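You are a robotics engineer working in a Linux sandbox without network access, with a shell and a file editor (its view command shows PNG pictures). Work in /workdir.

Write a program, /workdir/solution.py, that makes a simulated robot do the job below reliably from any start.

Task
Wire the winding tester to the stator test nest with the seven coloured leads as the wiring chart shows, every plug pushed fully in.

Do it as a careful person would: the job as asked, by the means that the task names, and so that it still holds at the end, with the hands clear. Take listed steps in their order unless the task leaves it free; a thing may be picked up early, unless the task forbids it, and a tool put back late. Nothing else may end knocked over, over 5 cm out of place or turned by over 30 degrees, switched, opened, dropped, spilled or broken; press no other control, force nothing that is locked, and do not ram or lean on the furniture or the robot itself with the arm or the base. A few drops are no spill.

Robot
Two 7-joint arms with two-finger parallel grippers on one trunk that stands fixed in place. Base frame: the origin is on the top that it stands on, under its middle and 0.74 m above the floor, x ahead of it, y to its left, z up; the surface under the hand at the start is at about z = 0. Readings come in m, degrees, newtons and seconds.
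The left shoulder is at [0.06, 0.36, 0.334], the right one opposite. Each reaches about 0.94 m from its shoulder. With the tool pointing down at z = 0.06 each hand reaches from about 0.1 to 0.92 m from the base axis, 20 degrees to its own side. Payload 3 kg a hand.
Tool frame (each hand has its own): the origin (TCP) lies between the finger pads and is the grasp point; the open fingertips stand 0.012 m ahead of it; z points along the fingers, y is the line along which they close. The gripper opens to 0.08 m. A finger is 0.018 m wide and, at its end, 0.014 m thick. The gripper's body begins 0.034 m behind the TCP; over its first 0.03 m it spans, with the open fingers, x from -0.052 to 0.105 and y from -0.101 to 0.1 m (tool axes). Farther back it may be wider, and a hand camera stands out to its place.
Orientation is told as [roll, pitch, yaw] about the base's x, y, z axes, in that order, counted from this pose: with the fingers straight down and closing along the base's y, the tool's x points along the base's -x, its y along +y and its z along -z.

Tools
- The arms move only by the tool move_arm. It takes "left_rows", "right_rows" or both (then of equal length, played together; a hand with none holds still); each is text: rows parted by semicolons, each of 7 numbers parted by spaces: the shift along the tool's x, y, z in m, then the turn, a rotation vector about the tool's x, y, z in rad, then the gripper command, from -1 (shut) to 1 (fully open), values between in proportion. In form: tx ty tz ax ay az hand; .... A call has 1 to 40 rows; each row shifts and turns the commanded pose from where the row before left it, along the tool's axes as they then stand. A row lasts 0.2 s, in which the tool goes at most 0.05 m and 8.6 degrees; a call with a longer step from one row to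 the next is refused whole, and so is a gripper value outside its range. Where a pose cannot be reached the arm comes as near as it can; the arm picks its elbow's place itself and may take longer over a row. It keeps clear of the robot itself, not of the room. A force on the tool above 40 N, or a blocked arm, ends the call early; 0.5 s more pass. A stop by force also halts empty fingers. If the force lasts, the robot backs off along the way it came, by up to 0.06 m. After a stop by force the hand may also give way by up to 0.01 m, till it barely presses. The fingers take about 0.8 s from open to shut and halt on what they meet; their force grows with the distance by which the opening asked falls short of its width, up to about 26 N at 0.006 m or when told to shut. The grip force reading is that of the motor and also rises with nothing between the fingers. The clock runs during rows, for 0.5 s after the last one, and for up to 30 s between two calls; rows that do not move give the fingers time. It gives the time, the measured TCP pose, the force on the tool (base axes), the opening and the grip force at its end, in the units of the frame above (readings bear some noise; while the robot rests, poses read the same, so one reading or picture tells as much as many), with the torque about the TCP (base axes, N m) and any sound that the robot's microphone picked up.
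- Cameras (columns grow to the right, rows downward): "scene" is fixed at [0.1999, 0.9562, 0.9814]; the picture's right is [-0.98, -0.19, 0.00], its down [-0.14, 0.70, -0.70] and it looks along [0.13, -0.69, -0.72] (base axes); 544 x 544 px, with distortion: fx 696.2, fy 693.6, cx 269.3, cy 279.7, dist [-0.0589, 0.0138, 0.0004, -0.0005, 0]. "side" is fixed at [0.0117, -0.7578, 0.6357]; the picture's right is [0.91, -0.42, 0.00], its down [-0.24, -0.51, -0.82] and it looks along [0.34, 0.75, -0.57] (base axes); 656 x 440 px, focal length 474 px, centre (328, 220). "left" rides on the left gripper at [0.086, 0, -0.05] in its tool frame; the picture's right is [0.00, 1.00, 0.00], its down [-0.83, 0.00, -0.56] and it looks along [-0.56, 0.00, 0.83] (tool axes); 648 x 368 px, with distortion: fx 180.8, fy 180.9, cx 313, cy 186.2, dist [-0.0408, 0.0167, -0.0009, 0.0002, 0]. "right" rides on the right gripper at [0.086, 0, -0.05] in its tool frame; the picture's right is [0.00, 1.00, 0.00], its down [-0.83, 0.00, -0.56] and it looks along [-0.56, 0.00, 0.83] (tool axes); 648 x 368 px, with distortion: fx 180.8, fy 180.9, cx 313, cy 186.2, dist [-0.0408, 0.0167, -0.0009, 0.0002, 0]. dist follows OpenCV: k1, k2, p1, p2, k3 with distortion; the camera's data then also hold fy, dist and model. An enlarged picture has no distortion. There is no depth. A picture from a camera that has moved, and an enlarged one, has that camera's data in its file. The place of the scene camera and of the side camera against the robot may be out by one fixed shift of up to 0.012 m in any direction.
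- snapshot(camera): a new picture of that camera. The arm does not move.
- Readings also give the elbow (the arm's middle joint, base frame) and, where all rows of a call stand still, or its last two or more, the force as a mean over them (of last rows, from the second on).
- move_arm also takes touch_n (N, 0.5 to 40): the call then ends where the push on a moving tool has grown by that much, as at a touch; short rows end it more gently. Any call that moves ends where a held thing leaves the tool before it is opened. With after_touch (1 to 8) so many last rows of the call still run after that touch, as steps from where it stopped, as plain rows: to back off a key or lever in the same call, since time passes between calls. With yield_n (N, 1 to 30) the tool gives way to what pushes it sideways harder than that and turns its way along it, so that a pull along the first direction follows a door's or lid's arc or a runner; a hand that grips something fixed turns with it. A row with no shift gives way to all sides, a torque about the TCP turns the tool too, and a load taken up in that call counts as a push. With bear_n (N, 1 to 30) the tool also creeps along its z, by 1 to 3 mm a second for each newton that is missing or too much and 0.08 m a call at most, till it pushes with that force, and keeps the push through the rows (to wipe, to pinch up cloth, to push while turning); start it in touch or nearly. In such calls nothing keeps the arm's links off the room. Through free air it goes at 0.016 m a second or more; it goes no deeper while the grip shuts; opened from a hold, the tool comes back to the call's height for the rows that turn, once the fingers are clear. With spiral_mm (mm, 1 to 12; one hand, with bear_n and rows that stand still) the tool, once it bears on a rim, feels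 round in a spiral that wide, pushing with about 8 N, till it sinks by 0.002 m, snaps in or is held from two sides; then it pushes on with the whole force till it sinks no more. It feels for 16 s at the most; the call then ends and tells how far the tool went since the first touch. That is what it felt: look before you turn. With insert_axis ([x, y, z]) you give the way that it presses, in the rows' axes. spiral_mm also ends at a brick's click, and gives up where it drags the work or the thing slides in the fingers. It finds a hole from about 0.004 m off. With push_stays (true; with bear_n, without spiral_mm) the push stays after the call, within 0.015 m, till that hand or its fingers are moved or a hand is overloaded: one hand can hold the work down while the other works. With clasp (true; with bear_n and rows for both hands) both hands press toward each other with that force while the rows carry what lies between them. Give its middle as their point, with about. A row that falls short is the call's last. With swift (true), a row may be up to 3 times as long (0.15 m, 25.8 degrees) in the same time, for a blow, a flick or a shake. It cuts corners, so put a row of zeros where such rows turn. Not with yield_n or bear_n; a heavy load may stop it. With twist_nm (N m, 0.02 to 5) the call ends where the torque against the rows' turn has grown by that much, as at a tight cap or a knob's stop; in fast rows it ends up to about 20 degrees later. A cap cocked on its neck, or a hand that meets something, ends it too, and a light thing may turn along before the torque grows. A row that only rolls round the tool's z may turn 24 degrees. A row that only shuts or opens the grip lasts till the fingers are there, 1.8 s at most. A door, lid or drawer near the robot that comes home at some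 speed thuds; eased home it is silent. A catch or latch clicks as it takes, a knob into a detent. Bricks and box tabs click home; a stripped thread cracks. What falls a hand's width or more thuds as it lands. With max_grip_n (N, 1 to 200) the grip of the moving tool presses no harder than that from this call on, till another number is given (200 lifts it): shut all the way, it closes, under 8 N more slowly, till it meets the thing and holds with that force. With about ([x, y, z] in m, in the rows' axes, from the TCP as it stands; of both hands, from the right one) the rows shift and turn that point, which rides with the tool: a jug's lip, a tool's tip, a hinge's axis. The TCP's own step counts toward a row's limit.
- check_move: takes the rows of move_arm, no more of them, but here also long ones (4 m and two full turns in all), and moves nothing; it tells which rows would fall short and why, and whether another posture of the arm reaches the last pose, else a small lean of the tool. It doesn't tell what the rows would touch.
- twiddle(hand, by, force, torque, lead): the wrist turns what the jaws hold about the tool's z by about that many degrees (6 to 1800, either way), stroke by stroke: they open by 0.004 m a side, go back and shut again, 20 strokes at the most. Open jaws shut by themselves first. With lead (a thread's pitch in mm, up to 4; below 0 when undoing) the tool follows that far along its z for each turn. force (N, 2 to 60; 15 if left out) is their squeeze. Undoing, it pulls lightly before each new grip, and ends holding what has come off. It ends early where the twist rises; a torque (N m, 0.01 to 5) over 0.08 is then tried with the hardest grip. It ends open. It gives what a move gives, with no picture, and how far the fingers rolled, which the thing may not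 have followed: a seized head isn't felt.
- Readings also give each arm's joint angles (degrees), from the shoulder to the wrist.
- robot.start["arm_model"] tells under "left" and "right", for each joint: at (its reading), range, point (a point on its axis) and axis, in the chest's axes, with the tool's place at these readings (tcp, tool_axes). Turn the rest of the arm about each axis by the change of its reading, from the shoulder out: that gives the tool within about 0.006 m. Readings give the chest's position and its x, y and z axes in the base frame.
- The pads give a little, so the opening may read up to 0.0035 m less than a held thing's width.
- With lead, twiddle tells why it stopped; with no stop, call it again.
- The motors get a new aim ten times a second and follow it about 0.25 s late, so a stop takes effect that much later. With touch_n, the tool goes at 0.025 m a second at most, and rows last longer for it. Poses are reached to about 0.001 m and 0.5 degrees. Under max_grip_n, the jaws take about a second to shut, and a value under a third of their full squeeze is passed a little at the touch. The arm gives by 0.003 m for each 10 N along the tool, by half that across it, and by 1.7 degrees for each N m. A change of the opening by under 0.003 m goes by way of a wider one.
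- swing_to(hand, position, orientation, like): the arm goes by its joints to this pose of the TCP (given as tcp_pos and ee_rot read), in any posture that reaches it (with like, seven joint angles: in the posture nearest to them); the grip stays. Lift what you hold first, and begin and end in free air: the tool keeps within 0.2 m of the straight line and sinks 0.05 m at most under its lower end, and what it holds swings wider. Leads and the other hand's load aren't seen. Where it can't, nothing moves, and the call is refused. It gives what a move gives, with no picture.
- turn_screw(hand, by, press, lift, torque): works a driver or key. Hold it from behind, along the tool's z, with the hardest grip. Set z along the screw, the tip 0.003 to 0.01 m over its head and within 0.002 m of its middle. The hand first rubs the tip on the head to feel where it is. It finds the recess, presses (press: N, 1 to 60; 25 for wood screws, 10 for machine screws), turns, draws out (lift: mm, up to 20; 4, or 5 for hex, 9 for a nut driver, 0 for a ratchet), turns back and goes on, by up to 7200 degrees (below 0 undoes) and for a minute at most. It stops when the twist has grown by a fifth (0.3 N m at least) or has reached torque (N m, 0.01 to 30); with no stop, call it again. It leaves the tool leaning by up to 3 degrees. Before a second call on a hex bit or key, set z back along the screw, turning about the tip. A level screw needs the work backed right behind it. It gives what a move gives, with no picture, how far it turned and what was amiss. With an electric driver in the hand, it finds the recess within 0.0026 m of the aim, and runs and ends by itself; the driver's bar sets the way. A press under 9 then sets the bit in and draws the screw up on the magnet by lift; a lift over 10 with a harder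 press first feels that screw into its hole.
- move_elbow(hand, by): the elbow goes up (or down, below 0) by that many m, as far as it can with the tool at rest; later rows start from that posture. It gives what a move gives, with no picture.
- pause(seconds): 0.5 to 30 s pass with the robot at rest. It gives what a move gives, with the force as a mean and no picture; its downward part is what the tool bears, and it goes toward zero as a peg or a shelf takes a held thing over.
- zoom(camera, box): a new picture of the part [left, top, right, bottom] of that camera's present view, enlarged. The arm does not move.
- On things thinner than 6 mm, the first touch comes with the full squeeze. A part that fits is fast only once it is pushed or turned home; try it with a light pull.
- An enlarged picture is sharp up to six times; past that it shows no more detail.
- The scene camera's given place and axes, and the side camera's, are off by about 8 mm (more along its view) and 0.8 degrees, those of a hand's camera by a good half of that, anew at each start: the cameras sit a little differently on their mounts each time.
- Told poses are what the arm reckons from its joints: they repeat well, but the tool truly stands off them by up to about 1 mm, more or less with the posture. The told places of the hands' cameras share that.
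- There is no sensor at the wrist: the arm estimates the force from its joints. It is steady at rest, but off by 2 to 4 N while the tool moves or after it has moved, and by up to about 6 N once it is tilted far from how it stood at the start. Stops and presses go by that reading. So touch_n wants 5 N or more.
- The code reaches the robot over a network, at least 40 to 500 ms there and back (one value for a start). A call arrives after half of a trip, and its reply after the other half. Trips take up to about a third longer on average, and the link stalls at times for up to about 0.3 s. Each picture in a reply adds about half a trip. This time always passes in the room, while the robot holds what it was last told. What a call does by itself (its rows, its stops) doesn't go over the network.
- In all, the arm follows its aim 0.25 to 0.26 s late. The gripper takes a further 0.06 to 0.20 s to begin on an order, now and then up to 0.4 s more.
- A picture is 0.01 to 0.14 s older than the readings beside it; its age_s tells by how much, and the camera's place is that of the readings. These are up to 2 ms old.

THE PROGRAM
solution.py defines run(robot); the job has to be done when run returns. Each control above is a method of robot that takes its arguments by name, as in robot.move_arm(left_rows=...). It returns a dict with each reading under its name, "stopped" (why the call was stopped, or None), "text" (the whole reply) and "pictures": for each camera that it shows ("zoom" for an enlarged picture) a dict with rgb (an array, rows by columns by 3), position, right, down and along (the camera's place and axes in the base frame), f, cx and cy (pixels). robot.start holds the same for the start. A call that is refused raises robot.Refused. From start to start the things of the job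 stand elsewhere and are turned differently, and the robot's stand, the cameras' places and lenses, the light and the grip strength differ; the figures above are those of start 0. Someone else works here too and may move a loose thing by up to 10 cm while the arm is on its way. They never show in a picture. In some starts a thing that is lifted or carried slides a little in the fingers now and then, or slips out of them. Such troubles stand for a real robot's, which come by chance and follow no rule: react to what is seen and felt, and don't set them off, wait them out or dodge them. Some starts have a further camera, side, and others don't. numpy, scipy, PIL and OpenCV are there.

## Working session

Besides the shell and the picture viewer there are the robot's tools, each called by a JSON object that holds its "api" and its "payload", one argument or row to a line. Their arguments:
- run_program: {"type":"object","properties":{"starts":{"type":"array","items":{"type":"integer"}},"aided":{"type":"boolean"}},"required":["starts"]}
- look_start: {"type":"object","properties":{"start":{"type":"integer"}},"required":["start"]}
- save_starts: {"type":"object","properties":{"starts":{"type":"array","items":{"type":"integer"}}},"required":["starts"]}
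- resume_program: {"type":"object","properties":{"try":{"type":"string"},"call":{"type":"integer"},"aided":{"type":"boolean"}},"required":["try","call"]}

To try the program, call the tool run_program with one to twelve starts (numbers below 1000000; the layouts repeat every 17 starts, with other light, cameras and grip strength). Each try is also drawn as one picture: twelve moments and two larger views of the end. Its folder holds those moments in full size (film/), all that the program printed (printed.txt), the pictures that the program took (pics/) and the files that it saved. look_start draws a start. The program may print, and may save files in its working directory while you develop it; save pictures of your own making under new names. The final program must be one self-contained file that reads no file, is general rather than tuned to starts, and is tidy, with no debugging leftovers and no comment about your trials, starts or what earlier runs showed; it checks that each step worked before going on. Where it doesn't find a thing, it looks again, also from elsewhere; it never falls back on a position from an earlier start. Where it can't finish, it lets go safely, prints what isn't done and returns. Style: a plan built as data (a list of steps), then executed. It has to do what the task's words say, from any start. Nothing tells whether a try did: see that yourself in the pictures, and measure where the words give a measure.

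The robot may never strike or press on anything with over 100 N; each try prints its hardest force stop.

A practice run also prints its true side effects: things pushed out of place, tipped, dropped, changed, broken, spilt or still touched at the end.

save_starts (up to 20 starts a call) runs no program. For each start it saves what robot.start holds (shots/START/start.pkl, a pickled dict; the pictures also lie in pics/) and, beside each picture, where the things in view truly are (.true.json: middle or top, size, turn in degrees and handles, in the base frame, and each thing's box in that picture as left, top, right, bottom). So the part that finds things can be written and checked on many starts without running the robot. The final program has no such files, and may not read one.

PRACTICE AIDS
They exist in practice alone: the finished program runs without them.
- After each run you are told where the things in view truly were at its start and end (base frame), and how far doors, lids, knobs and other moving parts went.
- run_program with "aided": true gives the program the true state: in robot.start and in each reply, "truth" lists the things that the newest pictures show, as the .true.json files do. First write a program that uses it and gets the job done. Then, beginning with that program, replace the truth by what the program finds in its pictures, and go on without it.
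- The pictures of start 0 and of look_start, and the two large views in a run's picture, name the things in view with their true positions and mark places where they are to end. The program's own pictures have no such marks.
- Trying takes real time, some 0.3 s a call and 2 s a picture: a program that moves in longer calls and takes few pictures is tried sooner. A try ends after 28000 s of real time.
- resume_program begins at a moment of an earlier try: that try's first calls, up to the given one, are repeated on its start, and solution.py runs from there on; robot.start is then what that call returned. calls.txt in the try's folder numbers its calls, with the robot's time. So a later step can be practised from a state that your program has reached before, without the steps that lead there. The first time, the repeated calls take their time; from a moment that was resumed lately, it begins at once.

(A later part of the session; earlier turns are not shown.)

{"api": "run_program", "payload": {
  "starts": [0,1,3,6],
  "aided": true
}}

```text
start 0: the program ran to its end; ended at 803 s after 532 calls; force stops 0; side effects: none; picture: runs/009_start0/film.png
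truly, at the start (base frame, m): white test lead middle [0.135, 0.035, 0.003]; white plug middle [0.187, 0.3, 0.006], turned 160.0 degrees; white plug middle [0.083, -0.23, 0.006], turned 108.0 degrees; red test lead middle [0.212, -0.038, 0.003]; red plug middle [0.243, 0.228, 0.006], turned -159.0 degrees; red plug middle [0.19, -0.307, 0.006], turned -21.0 degrees; green test lead middle [0.241, -0.123, 0.003]; green plug middle [0.163, 0.133, 0.006], turned -156.0 degrees; green plug middle [0.291, -0.386, 0.006], turned 18.0 degrees; black test lead middle [0.306, 0.008, 0.003]; black plug middle [0.305, 0.278, 0.006], turned 173.0 degrees; black plug middle [0.308, -0.262, 0.006], turned 84.0 degrees; yellow test lead middle [0.329, -0.08, 0.003]; yellow plug middle [0.327, 0.19, 0.006], turned 8.0 degrees; yellow plug middle [0.33, -0.35, 0.006], turned 166.0 degrees; orange test lead middle [0.386, 0.091, 0.003]
truly, at the end (base frame, m): white test lead middle [0.318, -0.083, 0.029]; white plug middle [0.433, 0.09, 0.045], turned -90.0 degrees; white plug middle [0.433, -0.254, 0.045], turned -90.0 degrees; red test lead middle [0.306, 0.049, 0.022]; red plug middle [0.433, 0.186, 0.045], turned -61.0 degrees; red plug middle [0.433, -0.094, 0.045], turned 27.0 degrees; green test lead middle [0.298, -0.104, 0.019]; green plug middle [0.433, -0.006, 0.045], turned -71.0 degrees; green plug middle [0.433, -0.19, 0.045], turned -99.0 degrees; black test lead middle [0.325, -0.095, 0.022]; black plug middle [0.433, 0.058, 0.045], turned 87.0 degrees; black plug middle [0.433, -0.286, 0.045], turned -91.0 degrees; yellow test lead middle [0.321, -0.006, 0.017]; yellow plug middle [0.433, 0.154, 0.045], turned 90.0 degrees; yellow plug middle [0.433, -0.126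, 0.045], turned -136.0 degrees; orange test lead middle [0.319, -0.064, 0.02]
in: 14

start 1: the program ran to its end; ended at 896 s after 553 calls; force stops 1, the hardest at 46 N; side effects: none; picture: runs/009_start1/film.png
truly, at the start (base frame, m): white test lead middle [0.167, 0.065, 0.003]; white plug middle [0.192, 0.334, 0.006], turned 168.0 degrees; white plug middle [0.143, -0.204, 0.006], turned 130.0 degrees; red test lead middle [0.254, 0.06, 0.003]; red plug middle [0.254, 0.33, 0.006], turned 39.0 degrees; red plug middle [0.253, -0.21, 0.006], turned 140.0 degrees; green test lead middle [0.265, -0.04, 0.003]; green plug middle [0.266, 0.23, 0.006], turned 176.0 degrees; green plug middle [0.266, -0.31, 0.006], turned 166.0 degrees; black test lead middle [0.296, 0.095, 0.003]; black plug middle [0.301, 0.366, 0.006], turned 173.0 degrees; black plug middle [0.292, -0.174, 0.006], turned 132.0 degrees; yellow test lead middle [0.424, -0.045, 0.003]; yellow plug middle [0.419, 0.225, 0.006], turned 177.0 degrees; yellow plug middle [0.43, -0.315, 0.006], turned 175.0 degrees; orange test lead middle [0.376, 0.121, 0.003]
truly, at the end (base frame, m): white test lead middle [0.319, -0.033, 0.027]; white plug middle [0.433, 0.14, 0.045], turned 82.0 degrees; white plug middle [0.433, -0.204, 0.045], turned 97.0 degrees; red test lead middle [0.306, 0.094, 0.02]; red plug middle [0.433, 0.236, 0.044], turned 16.0 degrees; red plug middle [0.433, -0.044, 0.045], turned 86.0 degrees; green test lead middle [0.3, -0.041, 0.019]; green plug middle [0.433, 0.044, 0.045], turned -28.0 degrees; green plug middle [0.433, -0.14, 0.045], turned 116.0 degrees; black test lead middle [0.321, -0.058, 0.018]; black plug middle [0.433, 0.108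, 0.045], turned 79.0 degrees; black plug middle [0.433, -0.236, 0.045], turned -90.0 degrees; yellow test lead middle [0.427, -0.045, 0.003]; yellow plug middle [0.419, 0.225, 0.006], turned -180.0 degrees; yellow plug middle [0.43, -0.315, 0.006], turned -178.0 degrees; orange test lead middle [0.306, -0.027, 0.015]
in: 12

start 3: the program ran to its end; ended at 812 s after 554 calls; force stops 0; side effects: none; picture: runs/009_start3/film.png
truly, at the start (base frame, m): white test lead middle [0.2, 0.048, 0.003]; white plug middle [0.208, 0.318, 0.006], turned 171.0 degrees; white plug middle [0.192, -0.222, 0.006], turned 134.0 degrees; red test lead middle [0.237, 0.04, 0.003]; red plug middle [0.243, 0.31, 0.006], turned 38.0 degrees; red plug middle [0.231, -0.23, 0.006], turned 138.0 degrees; green test lead middle [0.26, -0.044, 0.003]; green plug middle [0.264, 0.226, 0.006], turned 175.0 degrees; green plug middle [0.257, -0.314, 0.006], turned 166.0 degrees; black test lead middle [0.293, 0.064, 0.003]; black plug middle [0.287, 0.334, 0.006], turned 175.0 degrees; black plug middle [0.301, -0.206, 0.006], turned 135.0 degrees; yellow test lead middle [0.33, -0.03, 0.003]; yellow plug middle [0.33, 0.24, 0.006], turned 178.0 degrees; yellow plug middle [0.33, -0.3, 0.006], turned 177.0 degrees; orange test lead middle [0.355, 0.05, 0.003]
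truly, at the end (base frame, m): white test lead middle [0.317, -0.032, 0.028]; white plug middle [0.433, 0.14, 0.045], turned -79.0 degrees; white plug middle [0.433, -0.204, 0.045], turned -114.0 degrees; red test lead middle [0.306, 0.095, 0.021]; red plug middle [0.433, 0.236, 0.045], turned 2.0 degrees; red plug middle [0.433, -0.044, 0.045], turned -117.0 degrees; green test lead middle [0.301, -0.04, 0.02]; green plug middle [0.433, 0.044, 0.045], turned 44.0 degrees; green plug middle [0.433, -0.14, 0.045], turned 99.0 degrees; black test lead middle [0.324, -0.05, 0.018]; black plug middle [0.433, 0.108, 0.045], turned -1.0 degrees; black plug middle [0.433, -0.236, 0.045], turned -90.0 degrees; yellow test lead middle [0.326, 0.026, 0.023]; yellow plug middle [0.433, 0.204, 0.045], turned -90.0 degrees; yellow plug middle [0.433, -0.076, 0.045], turned -97.0 degrees; orange test lead middle [0.313, -0.019, 0.023]
in: 14

start 6: the program ran to its end; ended at 1131 s after 661 calls; force stops 1, the hardest at 45 N; side effects: none; picture: runs/009_start6/film.png
truly, at the start (base frame, m): white test lead middle [0.24, -0.115, 0.003]; white plug middle [0.179, 0.148, 0.006], turned 169.0 degrees; white plug middle [0.301, -0.378, 0.006], turned 171.0 degrees; red test lead middle [0.259, 0.109, 0.003]; red plug middle [0.273, 0.378, 0.006], turned 45.0 degrees; red plug middle [0.212, -0.153, 0.007], turned -116.0 degrees; green test lead middle [0.399, -0.118, 0.004]; green plug middle [0.439, 0.149, 0.007], turned -160.0 degrees; green plug middle [0.365, -0.386, 0.006], turned 14.0 degrees; black test lead middle [0.419, 0.077, 0.003]; black plug middle [0.416, 0.347, 0.006], turned 163.0 degrees; black plug middle [0.421, -0.193,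 0.007], turned -100.0 degrees; yellow test lead middle [0.279, 0.002, 0.003]; yellow plug middle [0.217, 0.261, 0.007], turned -141.0 degrees; yellow plug middle [0.3, -0.267, 0.006], turned 89.0 degrees; orange test lead middle [0.359, 0.079, 0.003]
truly, at the end (base frame, m): white test lead middle [0.318, -0.027, 0.028]; white plug middle [0.433, 0.14, 0.045], turned -34.0 degrees; white plug middle [0.433, -0.204, 0.045], turned 100.0 degrees; red test lead middle [0.311, 0.098, 0.027]; red plug middle [0.433, 0.236, 0.045], turned -86.0 degrees; red plug middle [0.433, -0.044, 0.045], turned -99.0 degrees; green test lead middle [0.326, -0.032, 0.031]; green plug middle [0.433, 0.044, 0.045], turned -90.0 degrees; green plug middle [0.433, -0.14, 0.045], turned -112.0 degrees; black test lead middle [0.325, -0.048, 0.02]; black plug middle [0.433, 0.108, 0.045], turned -72.0 degrees; black plug middle [0.433, -0.236, 0.045], turned -90.0 degrees; yellow test lead middle [0.271, 0.04, 0.018]; yellow plug middle [0.318, 0.237, 0.006], turned -61.0 degrees; yellow plug middle [0.422, -0.08, 0.046], turned -83.0 degrees; orange test lead middle [0.322, -0.014, 0.028]
in: 12
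```

```bash
cd /workdir && mkdir -p keep && cp solution.py keep/v009.py && for s in 0 1 3 6; do echo "--- $s"; grep -h '^TROUBLE\|^short\|^spiral\|^swing ref' runs/009_start$s/log.txt | cut -c1-200 | uniq -c; done; grep -h '^push' runs/009_start*/log.txt | sed "s/[][']//g" | awk '{printf "%s ", $0; if (NR%2==0) print ""}' | sed 's/push//g; s/0\.0/.0/g' | head -30
```

```text
--- 0
--- 1
      5 TROUBLE neither hand can get at the yellow lead
      1 short Pose([0.3424, -0.1426, 0.0735] y-47.2 p-11.7 r0.1) Pose([0.2064, -0.1292, 0.0963] y-103.6 p0.0 r0.0) [38.7, 29.5, 18.7, 126.4, -38.3, 17.3, 43.0]
      1 TROUBLE the left arm stopped: stopped in row 8 (left hand): the force on the tool passed its limit at 46 N (the readings are from after the stop); the commanded pose is now the measured one
      4 TROUBLE the black plug is no longer there
--- 3
--- 6
      1 short Pose([0.264, 0.1679, 0.058] y-67.9 p-0.1 r0.1) Pose([0.2643, 0.1679, 0.13] y-67.9 p-0.1 r0.1) [6.1, 3.9, 26.7, 173.8, -34.1, 3.2, -1.1]
      1 TROUBLE the left arm stopped: out of reach
      5 TROUBLE neither hand can get at the blue lead
      1 short Pose([0.202, -0.1065, 0.0685] y52.1 p-0.1 r-0.3) Pose([0.2023, -0.1071, 0.13] y52.0 p0.0 r0.2) [-21.2, 1.9, 75.5, 173.7, -21.2, 6.2, 23.3]
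      1 TROUBLE the right arm stopped: out of reach
      1 spiral time_s: 679.4
      1 short Pose([0.2833, 0.0945, 0.1205] y-89.7 p0.3 r0.1) Pose([0.2239, 0.0668, 0.1912] y-136.4 p0.0 r0.0) [36.6, -6.7, 14.5, 165.7, 3.8, 21.0, -42.3]
      1 TROUBLE the left arm stopped: stopped in row 12 (left hand): the force on the tool passed its limit at 45 N (the readings are from after the stop); the commanded pose is now the measured one
      1 spiral time_s: 891.3
 True .0005, .0001, -.0004 -2.2, 0.5, -1.1 snap .0121  True .0016, -.0006, -.001 -1.4, 1.9, -0.3 snap .0121 
 True .0005, .0001, -.0002 -1.5, 0.4, 0.3 snap .0117  True .0019, -.0007, .0004 -1.8, 0.4, -1.5 snap .0121 
 True .0007, .0, -.0005 -1.6, 0.3, 1.4 snap .0121  True .0023, -.0005, .0003 -0.6, 0.8, -0.1 snap .0117 
 True .0008, .0002, -.0007 -0.5, 2.0, 1.5 snap .0121  True .0009, -.0006, -.0006 -1.6, 1.6, -0.2 snap .0121 
 True .0012, -.0003, -.0006 -1.2, 2.0, -0.9 snap .0121  True -.0001, .0003, -.0009 -1.7, 0.5, 0.4 snap .0121 
 True .0005, .0001, -.001 -1.4, -1.3, 2.0 snap .0121  True .0014, -.0003, -.0004 -0.9, 2.4, -1.0 snap .0121 
 True .0023, -.0006, .0004 -1.6, 2.0, -0.3 snap .0117  True .0002, .0002, -.0007 -0.8, 0.6, 0.1 snap .0121 
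 True .0012, .0011, .0 -0.5, -0.2, -0.7 snap .0115  True -.0012, -.0006, -.0003 -1.5, -1.7, -2.3 snap .0115 
 True .0007, .001, -.0003 -0.9, -0.4, 0.7 snap .0115  True .0002, .0008, -.0004 -1.5, -0.7, -1.0 snap .0119 
 True -.0001, .0011, -.0001 0.3, -1.6, -0.3 snap .0115  False .0053, .0001, .0003 -9.6, 1.6, -1.6 snap .0115 
 True .0, .0011, .0002 .0, 0.6, -0.1 snap .0115  True .0004, .0001, .0001 1.4, 0.9, -2.8 snap .0115 
 True -.0002, .0003, -.0005 -2.6, -1.6, -3.0 snap .0115  True -.0002, .0009, -.0011 .0, -0.9, -1.7 snap .0115 
 True -.001, .0, -.0003 -2.2, -0.5, -1.0 snap .0115  True .0005, .001, -.0007 -1.4, -1.1, 0.5 snap .0115 
 True .0, -.0002, -.0004 -1.2, -0.2, 0.5 snap .0117  True .0029, -.0003, .0 -0.9, -1.3, 0.9 snap .0117 
 True -.0035, .0006, .0008 1.4, -2.3, -0.9 None .012  True .0026, -.0007, -.0005 0.4, -0.7, -1.5 snap .0117 
 True .0007, .0, -.0004 -1.4, -1.8, -0.3 snap .0117  True .0021, -.0006, -.001 -0.8, -0.9, 1.2 snap .0117 
 True .0001, -.0006, -.0007 0.1, -0.7, 1.3 snap .0117  True .0021, .0, .0001 .0, -0.1, -0.3 snap .0117 
 True .0018, -.0004, .0 -0.3, -0.1, 0.9 snap .0117  True .0005, .0, -.0001 -0.8, -0.7, -0.5 snap .0117 
 True .0006, -.0002, -.001 -0.8, -0.4, -0.7 snap .0117  True .0011, -.0005, -.0008 0.5, -1.3, -0.7 snap .0117 
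 True .0003, -.0001, -.0001 -1.8, -0.9, -0.2 snap .0117  True .0011, -.0005, .0003 -2.1, -1.8, -0.5 snap .0117 
 True -.0013, .0001, -.0003 -1.8, -0.4, -0.1 snap .0118  True .0002, .0005, .0003 -0.8, 0.2, 0.8 snap .0118 
 True .0003, .0006, .0004 -0.8, -1.5, 1.4 snap .0118  True .0001, .0003, .0005 -1.5, -0.4, 1.5 snap .0121 
 True -.0003, -.0002, .0004 -1.4, -0.3, 0.2 snap .0118  True -.0126, -.0004, -.0003 -1.0, 0.3, 0.9 None .0121 
 True -.0004, -.0003, -.0001 -2.3, -0.7, -0.9 snap .0118  True -.011, -.0002, -.0 -2.0, .0, 1.7 None .0124 
 True .0005, .0007, -.0 -0.9, -0.3, -0.7 snap .0118  True -.0018, .0002, -.0003 -1.7, -0.5, 0.9 snap .0118 
 True .0005, .0007, -.0005 -0.5, 0.2, 1.2 snap .0121  True -.0004, .0, -.0002 -1.5, -0.3, -0.4 snap .0118 
```

View /workdir/runs/009_start3/film.png

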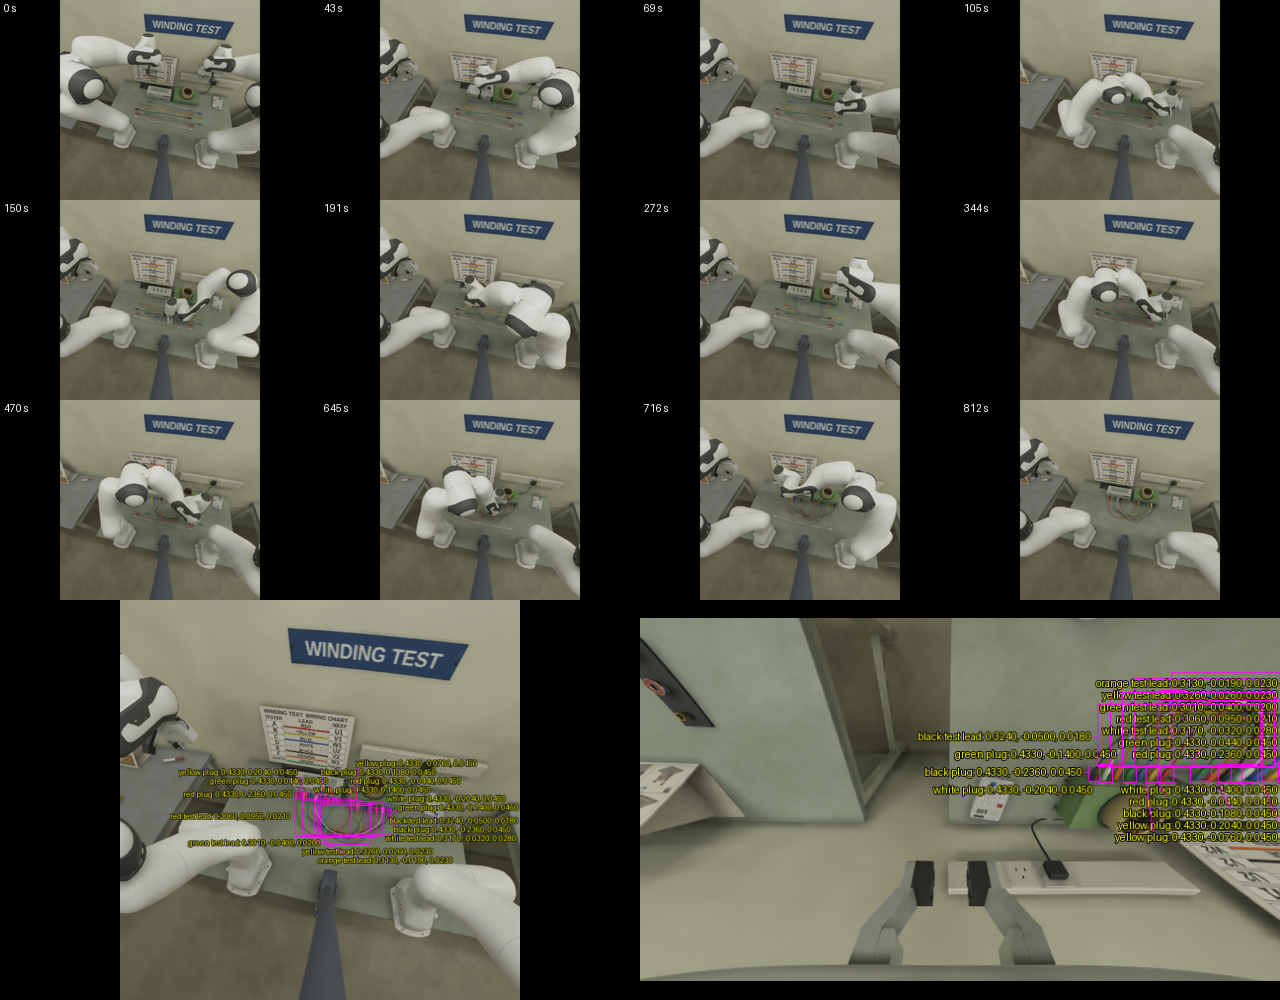

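```bash
cd /workdir; ls; wc -l src/* dev/*; cat src/a_head.py
```

```text
__pycache__
dev
keep
pics
runs
shots
solution.py
src
start0
  222 src/a_head.py
  145 src/b_hand.py
  108 src/c_room.py
  164 src/d_map.py
  467 src/f_job.py
   45 dev/base.py
    5 dev/build.sh
   35 dev/dbg.py
   61 dev/exp.py
   25 dev/exp2.py
   14 dev/mont.py
   25 dev/off.py
    3 dev/show.sh
   17 dev/util.py
 1336 total
"""Wire the winding tester to the stator test nest with the seven coloured leads."""
from dataclasses import dataclass, replace
from itertools import product

import cv2
import numpy as np
from scipy import ndimage
from scipy.optimize import least_squares
from scipy.spatial.transform import Rotation

# The wiring chart (lead, tester socket, nest socket) and the socket labels from left to right.
CHART = [
    ("red", "A", "U1"),
    ("yellow", "B", "V1"),
    ("blue", "C", "W1"),
    ("white", "D", "U2"),
    ("black", "E", "V2"),
    ("orange", "F", "W2"),
    ("green", "EARTH", "FRAME"),
]
LABELS = {
    "tester": ["A", "B", "C", "D", "E", "F", "EARTH"],
    "nest": ["U1", "V1", "W1", "FRAME", "W2", "U2", "V2"],
}
COLOURS = [row[0] for row in CHART]

# Sizes of the things, in metres.
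SOCKET_PITCH, SOCKET_HEIGHT, COLLAR_RADIUS = 0.032, 0.045, 0.0088
BOX_HALF_WIDTH, BOX_HEIGHT = 0.125, {"tester": 0.100, "nest": 0.086}
PLUG_RADIUS, PIN_LENGTH, BODY_LENGTH, PLUG_LENGTH, CABLE_LENGTH = 0.0065, 0.014, 0.032, 0.046, 0.48

UP, LEVEL = np.array([0.0, 0.0, 1.0]), np.array([1.0, 1.0, 0.0])


class Trouble(Exception):
    """A step did not work out."""


def heading(yaw):
    """The level unit vector at a yaw in degrees."""
    return np.stack([np.cos(np.radians(yaw)), np.sin(np.radians(yaw)), np.zeros_like(yaw, float)], -1)


def bearing(vector):
    """The yaw in degrees of a vector."""
    return np.degrees(np.arctan2(vector[..., 1], vector[..., 0]))


def wrap(angle):
    return (angle + 180.0) % 360.0 - 180.0


def ramp(value, low, high):
    """0 at `low`, rising evenly to 1 at `high`."""
    return np.clip((value - low) / (high - low), 0, 1)


def turn(roll, pitch, yaw):
    return Rotation.from_euler("xyz", [roll, pitch, yaw], degrees=True).as_matrix()


# ---------------------------------------------------------------- cameras

class View:
    """An enlarged hand-camera picture; `mount` is that camera's shift and turn on its mount."""

    def __init__(self, picture, mount, tool, opening):
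        self.picture, self.tool, self.opening = picture, tool, opening
        self.rgb = np.asarray(picture["rgb"], np.float32)
        self.f = picture["f"]
        self.centre = np.array([picture["cx"], picture["cy"]]) - 0.5
        self.set_mount(mount)

    def set_mount(self, mount):
        told = np.array([self.picture[k] for k in ("right", "down", "along")], float).T
        self.axes = told @ Rotation.from_rotvec(mount[3:]).as_matrix()
        self.position = np.asarray(self.picture["position"], float) + told @ mount[:3]

    def project(self, points):
        local = (np.asarray(points) - self.position) @ self.axes
        return self.f * local[..., :2] / np.maximum(local[..., 2:], 1e-6) + self.centre

    def sees(self, points, margin=1.0):
        pixels = self.project(points)
        size = np.array(self.rgb.shape[1::-1]) - 1
        return np.all((pixels >= margin) & (pixels <= size - margin), axis=-1)

    def behind_hand(self, points):
        """Whether the camera's own fingers or palm may hide the points."""
        eye, ray = (self.position - self.tool.at) @ self.tool.axes, (points - self.position) @ self.tool.axes
        _, y, z = np.moveaxis(eye + ray * ((0.009 - eye[0]) / np.minimum(ray[..., :1], -1e-6)), -1, 0)
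        aside = abs(y) - self.opening / 2
        return (z < -0.026) | ((z < 0.0145) & (aside > -0.002 - 0.1 * self.opening) & (aside < 0.018 - np.minimum(z, 0)))

    def sample(self, points, image=None):
        """Picture values at a two-dimensional array of points in space."""
        pixels = np.clip(self.project(points), -9, 9999).astype(np.float32)
        return cv2.remap(self.rgb if image is None else image, pixels, None, cv2.INTER_LINEAR,
                         borderMode=cv2.BORDER_REPLICATE)


# ---------------------------------------------------------------- the two socket panels

# The mix of the colour channels in which a collar is darker than either panel.
COLLAR_CONTRAST = np.array([0, 1.4, -0.4], np.float32)


@dataclass
class Panel:
    """A row of seven sockets: the middle one's mouth and the yaw of the way in."""
    middle: np.ndarray
    yaw: float

    @property
    def inward(self):
        return heading(self.yaw)

    @property
    def left(self):
        return heading(self.yaw + 90)

    def socket(self, index):
        return self.middle + np.multiply.outer(3 - np.asarray(index), self.left) * SOCKET_PITCH


def find_rows(view):
    """Roughly place the two likeliest rows of seven dark collars in the picture, as (score, panel)."""
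    step = 0.002
    xs, ys = np.arange(0.28, 0.64, step), np.arange(-0.65, 0.65, step)
    grid = np.stack([*np.meshgrid(xs, ys, indexing="ij"), np.full((len(xs), len(ys)), SOCKET_HEIGHT)], -1)
    logs = np.log(cv2.GaussianBlur(view.rgb, (0, 0), 0.8) + 4) @ COLLAR_CONTRAST
    rays = [np.array([0, np.cos(a), np.sin(a)]) for a in np.radians([0, 45, 135, 180, 225, 270, 315])]
    rim = np.min([view.sample(grid + 0.012 * ray, logs) - view.sample(grid + 0.0058 * ray, logs) for ray in rays], 0)
    collar = ndimage.maximum_filter(np.tanh(np.maximum(rim / 0.25, -0.2)) * view.sees(grid), (3, 1))
    yaws, found = np.arange(-24.0, 24.1, 1.5), []
    rows = np.array([np.mean([np.roll(collar, np.rint(k * SOCKET_PITCH / step * heading(yaw + 90)[:2]).astype(int), (0, 1))
                              for k in range(-3, 4)], axis=0) for yaw in yaws])
    while len(found) < 2 and rows.max() > 0.25:
        best = np.unravel_index(rows.argmax(), rows.shape)
        found.append((rows[best], Panel(grid[best[1:]], yaws[best[0]])))
        rows[:, np.linalg.norm(grid - grid[best[1:]], axis=-1) < 0.21] = 0
    return found


def whole_row(view, panel):
    """The panel centred on its seven collars if just so many show in a row, else None."""
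    indices = [index for index, _ in sight_sockets(view, panel, 0.008, range(-2, 9))]
    firsts = [first for first in indices if set(range(first, first + 7)) <= set(indices)]
    return Panel(panel.socket(firsts[0] + 3), panel.yaw) if len(firsts) == 1 else None


def greenness(view, panel):
    """How green the panel is between its collars."""
    return np.median(np.log(view.sample(panel.socket(np.arange(0.5, 6))[None]) + 4) @ [-0.5, 1, -0.5])


def find_collar(view, panel, guess, reach):
    """The middle of the collar within `reach` of `guess`, on the panel's plane, or None."""
    step = 0.0003
    half = int((COLLAR_RADIUS + reach + 0.002) / step)
    span = np.arange(-half, half + 1) * step
    grid = guess + span[None, :, None] * panel.left + span[:, None, None] * UP
    patch = cv2.GaussianBlur(np.log(view.sample(grid) + 4) @ COLLAR_CONTRAST, (0, 0), 1.5)
    gx, gy = (cv2.Sobel(patch, cv2.CV_32F, *d) / 8 * view.sees(grid, 3) for d in ((1, 0), (0, 1)))
    angles = np.linspace(0, 2 * np.pi, 48, endpoint=False)
    rays, radius, n = np.stack([np.cos(angles), np.sin(angles)], 1), COLLAR_RADIUS / step, int(reach / step)
    votes = np.zeros((2 * n + 1, 2 * n + 1))
    for (c, s), (u, v) in zip(rays, np.rint(rays * radius).astype(int) + half):
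        window = np.s_[v - n:v + n + 1, u - n:u + n + 1]
        votes += np.clip(gx[window] * c + gy[window] * s - abs(gy[window] * c - gx[window] * s), 0, 0.04)
    middle = np.array(np.unravel_index(votes.argmax(), votes.shape)[::-1]) + half - n
    offsets = np.arange(-5.5, 4.6, 0.25)
    at = middle + rays[:, None] * (radius + offsets)[:, None]
    slope = sum(ndimage.map_coordinates(g, [at[..., 1], at[..., 0]], order=1) * rays[:, k:k + 1]
                for k, g in enumerate((gx, gy)))
    weight = np.maximum(slope - 0.6 * slope.max(1, keepdims=True), 0) + 1e-9
    edge, strong = weight @ offsets / weight.sum(1), slope.max(1) > 0.014
    good, ring = strong & (abs(edge - np.median(edge)) < 2.5), np.c_[rays, np.ones(len(rays))]
    for _ in range(3):
        if good.sum() < 30:
            return None
        fit = np.linalg.lstsq(ring[good], edge[good], rcond=None)[0]
        good = strong & (abs(edge - ring @ fit) < 1.3)
    u, v = (middle + fit[:2] - half) * step
    return guess + u * panel.left + v * UP


def sight_sockets(view, panel, reach, indices=range(7)):
    """The sockets that show in the picture, as (index, pixel) pairs."""
    sights = []
    for index in indices:
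        if view.sees(panel.socket(index), 6):
            middle = find_collar(view, panel, panel.socket(index), reach)
            if middle is not None:
                sights.append((index, view.project(middle)))
    return sights


def adjust(sightings, panels):
    """Fit both panels and both camera mounts to (side, view, box, sights) records.

    Returns the panels, the mounts and the typical misfit in metres.
    """
    def unpack(x):
        fitted = {box: Panel(panels[box].middle * LEVEL + [x[k], x[k + 1], SOCKET_HEIGHT + x[6]],
                             panels[box].yaw + np.degrees(x[k + 2])) for box, k in (("tester", 0), ("nest", 3))}
        return fitted, {"left": x[7:13], "right": x[13:19]}

    def misfits(x):
        fitted, mounts = unpack(x)
        out = []
        for side, view, box, sights in sightings:
            view.set_mount(mounts[side])
            points = fitted[box].socket([index for index, _ in sights])
            depth = (points - view.position) @ view.axes[:, 2:]
            out.append(((view.project(points) - [pixel for _, pixel in sights]) * depth / view.f).ravel())
        return np.concatenate(out)

    spread = np.array([0.05, 0.05, 0.3] * 2 + [0.0005] + ([0.003] * 3 + [0.006] * 3) * 2)
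    x = least_squares(lambda x: np.r_[misfits(x) / 0.0007, x / spread], np.zeros(19), x_scale=spread,
                      loss="soft_l1", f_scale=1.5).x
    return *unpack(x), float(np.sqrt(np.mean(misfits(x) ** 2)))
```

```bash
cd /workdir; cat src/b_hand.py src/c_room.py
```

```text
# ---------------------------------------------------------------- arms

TOOL_DOWN = np.diag([-1.0, 1.0, -1.0])
SHOULDER = {"left": np.array([0.06, 0.36, 0.334]), "right": np.array([0.06, -0.36, 0.334])}
SIGN = {"left": 1, "right": -1}
OTHER = {"left": "right", "right": "left"}
FULL_OPENING = 0.08


@dataclass
class Pose:
    """A tool pose; a negative pitch points the fingers ahead, along the yaw."""
    at: np.ndarray
    yaw: float = 0.0
    pitch: float = 0.0
    roll: float = 0.0

    def __post_init__(self):
        self.at = np.array(self.at, float)

    @property
    def axes(self):
        return turn(self.roll, self.pitch, self.yaw) @ TOOL_DOWN

    def moved(self, shift):
        return replace(self, at=self.at + shift)

    def at_height(self, z):
        return replace(self, at=[self.at[0], self.at[1], z])

    def steps_to(self, goal, step, angle):
        """The poses on the straight way to the goal, at most `step` and `angle` apart."""
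        angles = np.array([self.yaw, self.pitch, self.roll])
        swing = [goal.yaw, goal.pitch, goal.roll] - angles
        count = int(max(np.linalg.norm(goal.at - self.at) / step, np.linalg.norm(swing) / angle)) + 1
        return [Pose(self.at + share * (goal.at - self.at), *angles + share * swing)
                for share in np.arange(1, count + 1) / count]


class Hand:
    """One arm with its gripper and camera."""

    def __init__(self, robot, side):
        self.robot, self.side, self.sign = robot, side, SIGN[side]
        self.reply, self.camera = robot.start, robot.start["pictures"][side]
        self.mount = np.zeros(6)
        self.opening = FULL_OPENING
        tool = self.pose
        self.lens_axes = tool.axes.T @ np.array([self.camera[k] for k in ("right", "down", "along")], float).T
        self.lens_place = tool.axes.T @ (self.camera["position"] - tool.at)

    def read(self, name):
        return np.array(self.reply[f"{self.side}_{name}"], float)

    @property
    def pose(self):
        roll, pitch, yaw = self.read("ee_rot")
        return self.unwound(Pose(self.read("tcp_pos"), yaw, pitch, roll))

    def wrist(self, pose):
        """The wrist's distance from the shoulder, and the yaw in the middle of the last joint's range."""
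        wrist = pose.at - 0.207 * pose.axes[:, 2] - SHOULDER[self.side]
        return np.linalg.norm(wrist), bearing(wrist) - 45 * self.sign

    def unwound(self, pose):
        """The same pose, its yaw shifted by whole turns to lie within the last joint's range."""
        middle = self.wrist(pose)[1]
        return replace(pose, yaw=middle + wrap(pose.yaw - middle))

    def strain(self, pose):
        """0 for a pose in the middle of the arm's range, 1 and more for one at its ends."""
        distance, middle = self.wrist(pose)
        return max((0.42 - distance) / 0.125, (distance - 0.66) / 0.115, (abs(wrap(pose.yaw - middle)) - 100) / 52, 0)

    def steps(self, path, step, angle):
        """The first pose of the path and the poses on its way through the others."""
        poses = [self.unwound(path[0])]
        for goal in path[1:]:
            poses += poses[-1].steps_to(self.unwound(goal), step, angle)
        return poses

    def rows(self, path, step, angle):
        """The rows that take the tool from where it is along the path."""
        poses, grip = self.steps([self.pose, *path], step, angle), 2 * self.opening / FULL_OPENING - 1
        rows = [[*now.axes.T @ (then.at - now.at), *Rotation.from_matrix(now.axes.T @ then.axes).as_rotvec(), grip]
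                for now, then in zip(poses, poses[1:])]
        return [" ".join(f"{value:.6f}" for value in row) for row in rows]

    def can(self, *path):
        """Whether the arm can follow the path, as far as its joints and the robot's own body go."""
        try:
            reply = self.robot.check_move(**{f"{self.side}_rows": ";".join(self.rows(path, 0.2, 40))})
        except self.robot.Refused:
            return False
        if "fall short" in reply["text"]: log("cannot", reply["text"][:150], path[-1])  #dbg
        return "fall short" not in reply["text"]

    def move(self, *path, step=0.045, angle=7.5, **options):
        """Follow the path; returns why the arm stopped early, or None."""
        rows = self.rows(path, step, angle)
        for first in range(0, len(rows), 40):
            self.reply = self.robot.move_arm(**{f"{self.side}_rows": ";".join(rows[first:first + 40])}, **options)
            if self.reply["stopped"]:
                return self.reply["stopped"]
        return None

    def go(self, *path, **options):
        """Follow the path to its end."""
        stopped, pose = self.move(*path, **options), self.pose
        if stopped or np.linalg.norm(pose.at - path[-1].at) > 0.012 or abs(wrap(pose.yaw - path[-1].yaw)) > 3:
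            log("short", pose, path[-1], self.read("joint angles"))  #dbg
            raise Trouble(f"the {self.side} arm stopped: {stopped or 'out of reach'}")

    def swing(self, goal):
        """To a pose in free air by the joints, which brings the elbow up and untwists the wrist."""
        middle = self.wrist(goal)[1] + 45 * self.sign
        like = [-middle, 0, 0, 130, 0, 50 + goal.pitch, self.unwound(goal).yaw - middle]
        try:
            self.reply = self.robot.swing_to(hand=self.side, position=list(goal.at), like=like,
                                             orientation=[goal.roll, goal.pitch, goal.yaw])
        except self.robot.Refused as why:
            log("swing refused", why)  #dbg
            self.go(goal)
        if np.linalg.norm(self.pose.at - goal.at) > 0.012:
            raise Trouble(f"the {self.side} arm stopped: {self.reply['stopped']}")

    def grip(self, opening):
        self.opening = opening
        self.move(self.pose)
        return float(self.read("width"))

    def look(self, target, zoom):
        """An enlarged picture with the target as near its middle as the camera's field allows."""
        pose, camera = self.pose, self.camera
        ray = (pose.axes.T @ (target - pose.at) - self.lens_place) @ self.lens_axes
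        ray = ray[:2] / max(ray[2], 1e-3)
        size = np.array(camera["rgb"].shape[1::-1])
        half = size / zoom / 2
        middle = np.clip(camera["f"] * ray + [camera["cx"], camera["cy"]], half, size - half)
        box = [int(round(value)) for value in (*(middle - half), *(middle + half))]
        reply = self.robot.zoom(camera=self.side, box=box)
        self.truth = reply.get("truth", [])  #dbg
        return View(reply["pictures"]["zoom"], self.mount, pose, float(self.read("width")))


# ---------------------------------------------------------------- what the hands must keep clear of

def box_points(xs, ys, zs, spacing=0.012):
    """Points on the faces of a box."""
    spans = [np.linspace(low, high, int((high - low) / spacing) + 2) for low, high in (xs, ys, zs)]
    points = np.stack(np.meshgrid(*spans), -1).reshape(-1, 3)
    return points[((points == points.min(0)) | (points == points.max(0))).any(1)]


# The hand in its tool's axes: palm, the block before it, camera, wrist and fingers.
HAND_POINTS = np.concatenate([
    box_points((-0.021, 0.021), (-0.103, 0.103), (-0.110, -0.034)),
    box_points((-0.052, -0.028), (-0.019, 0.019), (-0.085, -0.045)),
    box_points((0.078, 0.110), (-0.016, 0.016), (-0.087, -0.052)),
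    box_points((-0.044, 0.044), (-0.09, 0.09), (-0.17, -0.115), 0.03),
    box_points((-0.009, 0.009), (-0.028, 0.028), (-0.034, 0.012)),
])


@dataclass
class Solid:
    """An upright block on the bench, its half sizes grown by `radius` all round."""
    middle: np.ndarray
    yaw: float
    half: tuple
    top: float
    radius: float = 0.0

    def distance(self, points):
        local = (points - self.middle) @ heading(self.yaw + np.array([0, 90])).T
        aside = np.linalg.norm(np.maximum(abs(local) - self.half, 0), axis=-1) - self.radius
        return np.hypot(np.maximum(aside, 0), np.maximum(points[..., 2] - self.top, 0))

    def outline(self, z):
        angles = np.arange(11.25, 360, 22.5)
        corners = np.sign(heading(angles)[:, :2]) * self.half @ heading(self.yaw + np.array([0, 90]))
        return self.middle * LEVEL + corners + self.radius * heading(self.yaw + angles) + z * UP


# The robot's mast with its bracket, and the arms' feet with the berth that the arms keep from them.
ROBOT_SOLIDS = [Solid(np.array([-0.06, 0, 0]), 0, (0.145, 0.035), 0.13), Solid(np.array([-0.03, 0, 0]), 0, (0, 0), 2, 0.06),
                *(Solid(shoulder, 0, (0, 0), 0.45, 0.105) for shoulder in SHOULDER.values())]


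class Room:
    """The two boxes, the plugs that are in, and the robot's own feet."""

    def __init__(self, panels):
        self.panels = panels
        self.filled = set()
        self.front = Panel((panels["tester"].middle + panels["nest"].middle) / 2 * LEVEL,
                           (panels["tester"].yaw + panels["nest"].yaw) / 2)
        self.boxes = [Solid(panel.middle + 0.08 * panel.inward, panel.yaw, (0.08, BOX_HALF_WIDTH), BOX_HEIGHT[box])
                      for box, panel in panels.items()]
        self.stator = Solid(panels["nest"].middle + 0.075 * panels["nest"].inward, 0, (0, 0), 0.152, 0.056)
        self.behind = Solid(self.place(0.625, 0), self.front.yaw, (0.5, 1), 0.4)

    def place(self, depth, aside, z=0.0):
        """The point so far behind the panels' line and to the left of its middle."""
        return (self.front.middle + np.multiply.outer(depth, self.front.inward)
                + np.multiply.outer(aside, self.front.left) + z * UP)

    def depth(self, points):
        return (points - self.front.middle) @ self.front.inward

    def aside(self, points):
        return (points - self.front.middle) @ self.front.left

    def socket(self, colour, box):
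        row = CHART[COLOURS.index(colour)]
        return self.panels[box].socket(LABELS[box].index(row[1 if box == "tester" else 2]))

    def open_boxes(self, colour):
        return [box for box in LABELS if (colour, box) not in self.filled]

    def anchor(self, colour):
        """Where the cable leaves the lead's one plug that is in, or None."""
        for box in LABELS:
            if (colour, box) in self.filled:
                return self.socket(colour, box) - PLUG_LENGTH * self.panels[box].inward
        return None

    def plugs(self, length):
        return [Solid(self.socket(colour, box) - length / 2 * self.panels[box].inward, self.panels[box].yaw,
                      (length / 2, PLUG_RADIUS), SOCKET_HEIGHT + PLUG_RADIUS) for colour, box in sorted(self.filled)]

    def hiders(self):
        """The corner points of each thing that hides bench or could be taken for a loose lead."""
        blocks = [*self.boxes, *(replace(box, middle=box.middle + 0.004 * heading(box.yaw), top=0.01,
                                         half=(0.078, BOX_HALF_WIDTH + 0.018)) for box in self.boxes),
                  replace(ROBOT_SOLIDS[0], top=0.02),
                  *(Solid(shoulder - [0.1, 0, 0], 0, (0.095, 0.005), 0.02, 0.088) for shoulder in SHOULDER.values())]
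        return ([np.r_[block.outline(0.004), block.outline(block.top)] for block in blocks]
                + [np.r_[plug.outline(plug.top - 2 * PLUG_RADIUS), plug.outline(plug.top)]
                   for plug in self.plugs(BODY_LENGTH + 0.006)])

    def distance(self, points):
        """From each point to the nearest obstacle."""
        solids = [*self.boxes, self.stator, self.behind, *ROBOT_SOLIDS]
        if self.depth(points).max() > -0.12:
            solids += self.plugs(PLUG_LENGTH + 0.012)
        return np.min([solid.distance(points) for solid in solids], axis=0)

    def clearance(self, *poses):
        """The hand's least distance from an obstacle in these poses."""
        return self.distance(np.array([pose.at + HAND_POINTS @ pose.axes.T for pose in poses])).min()
```

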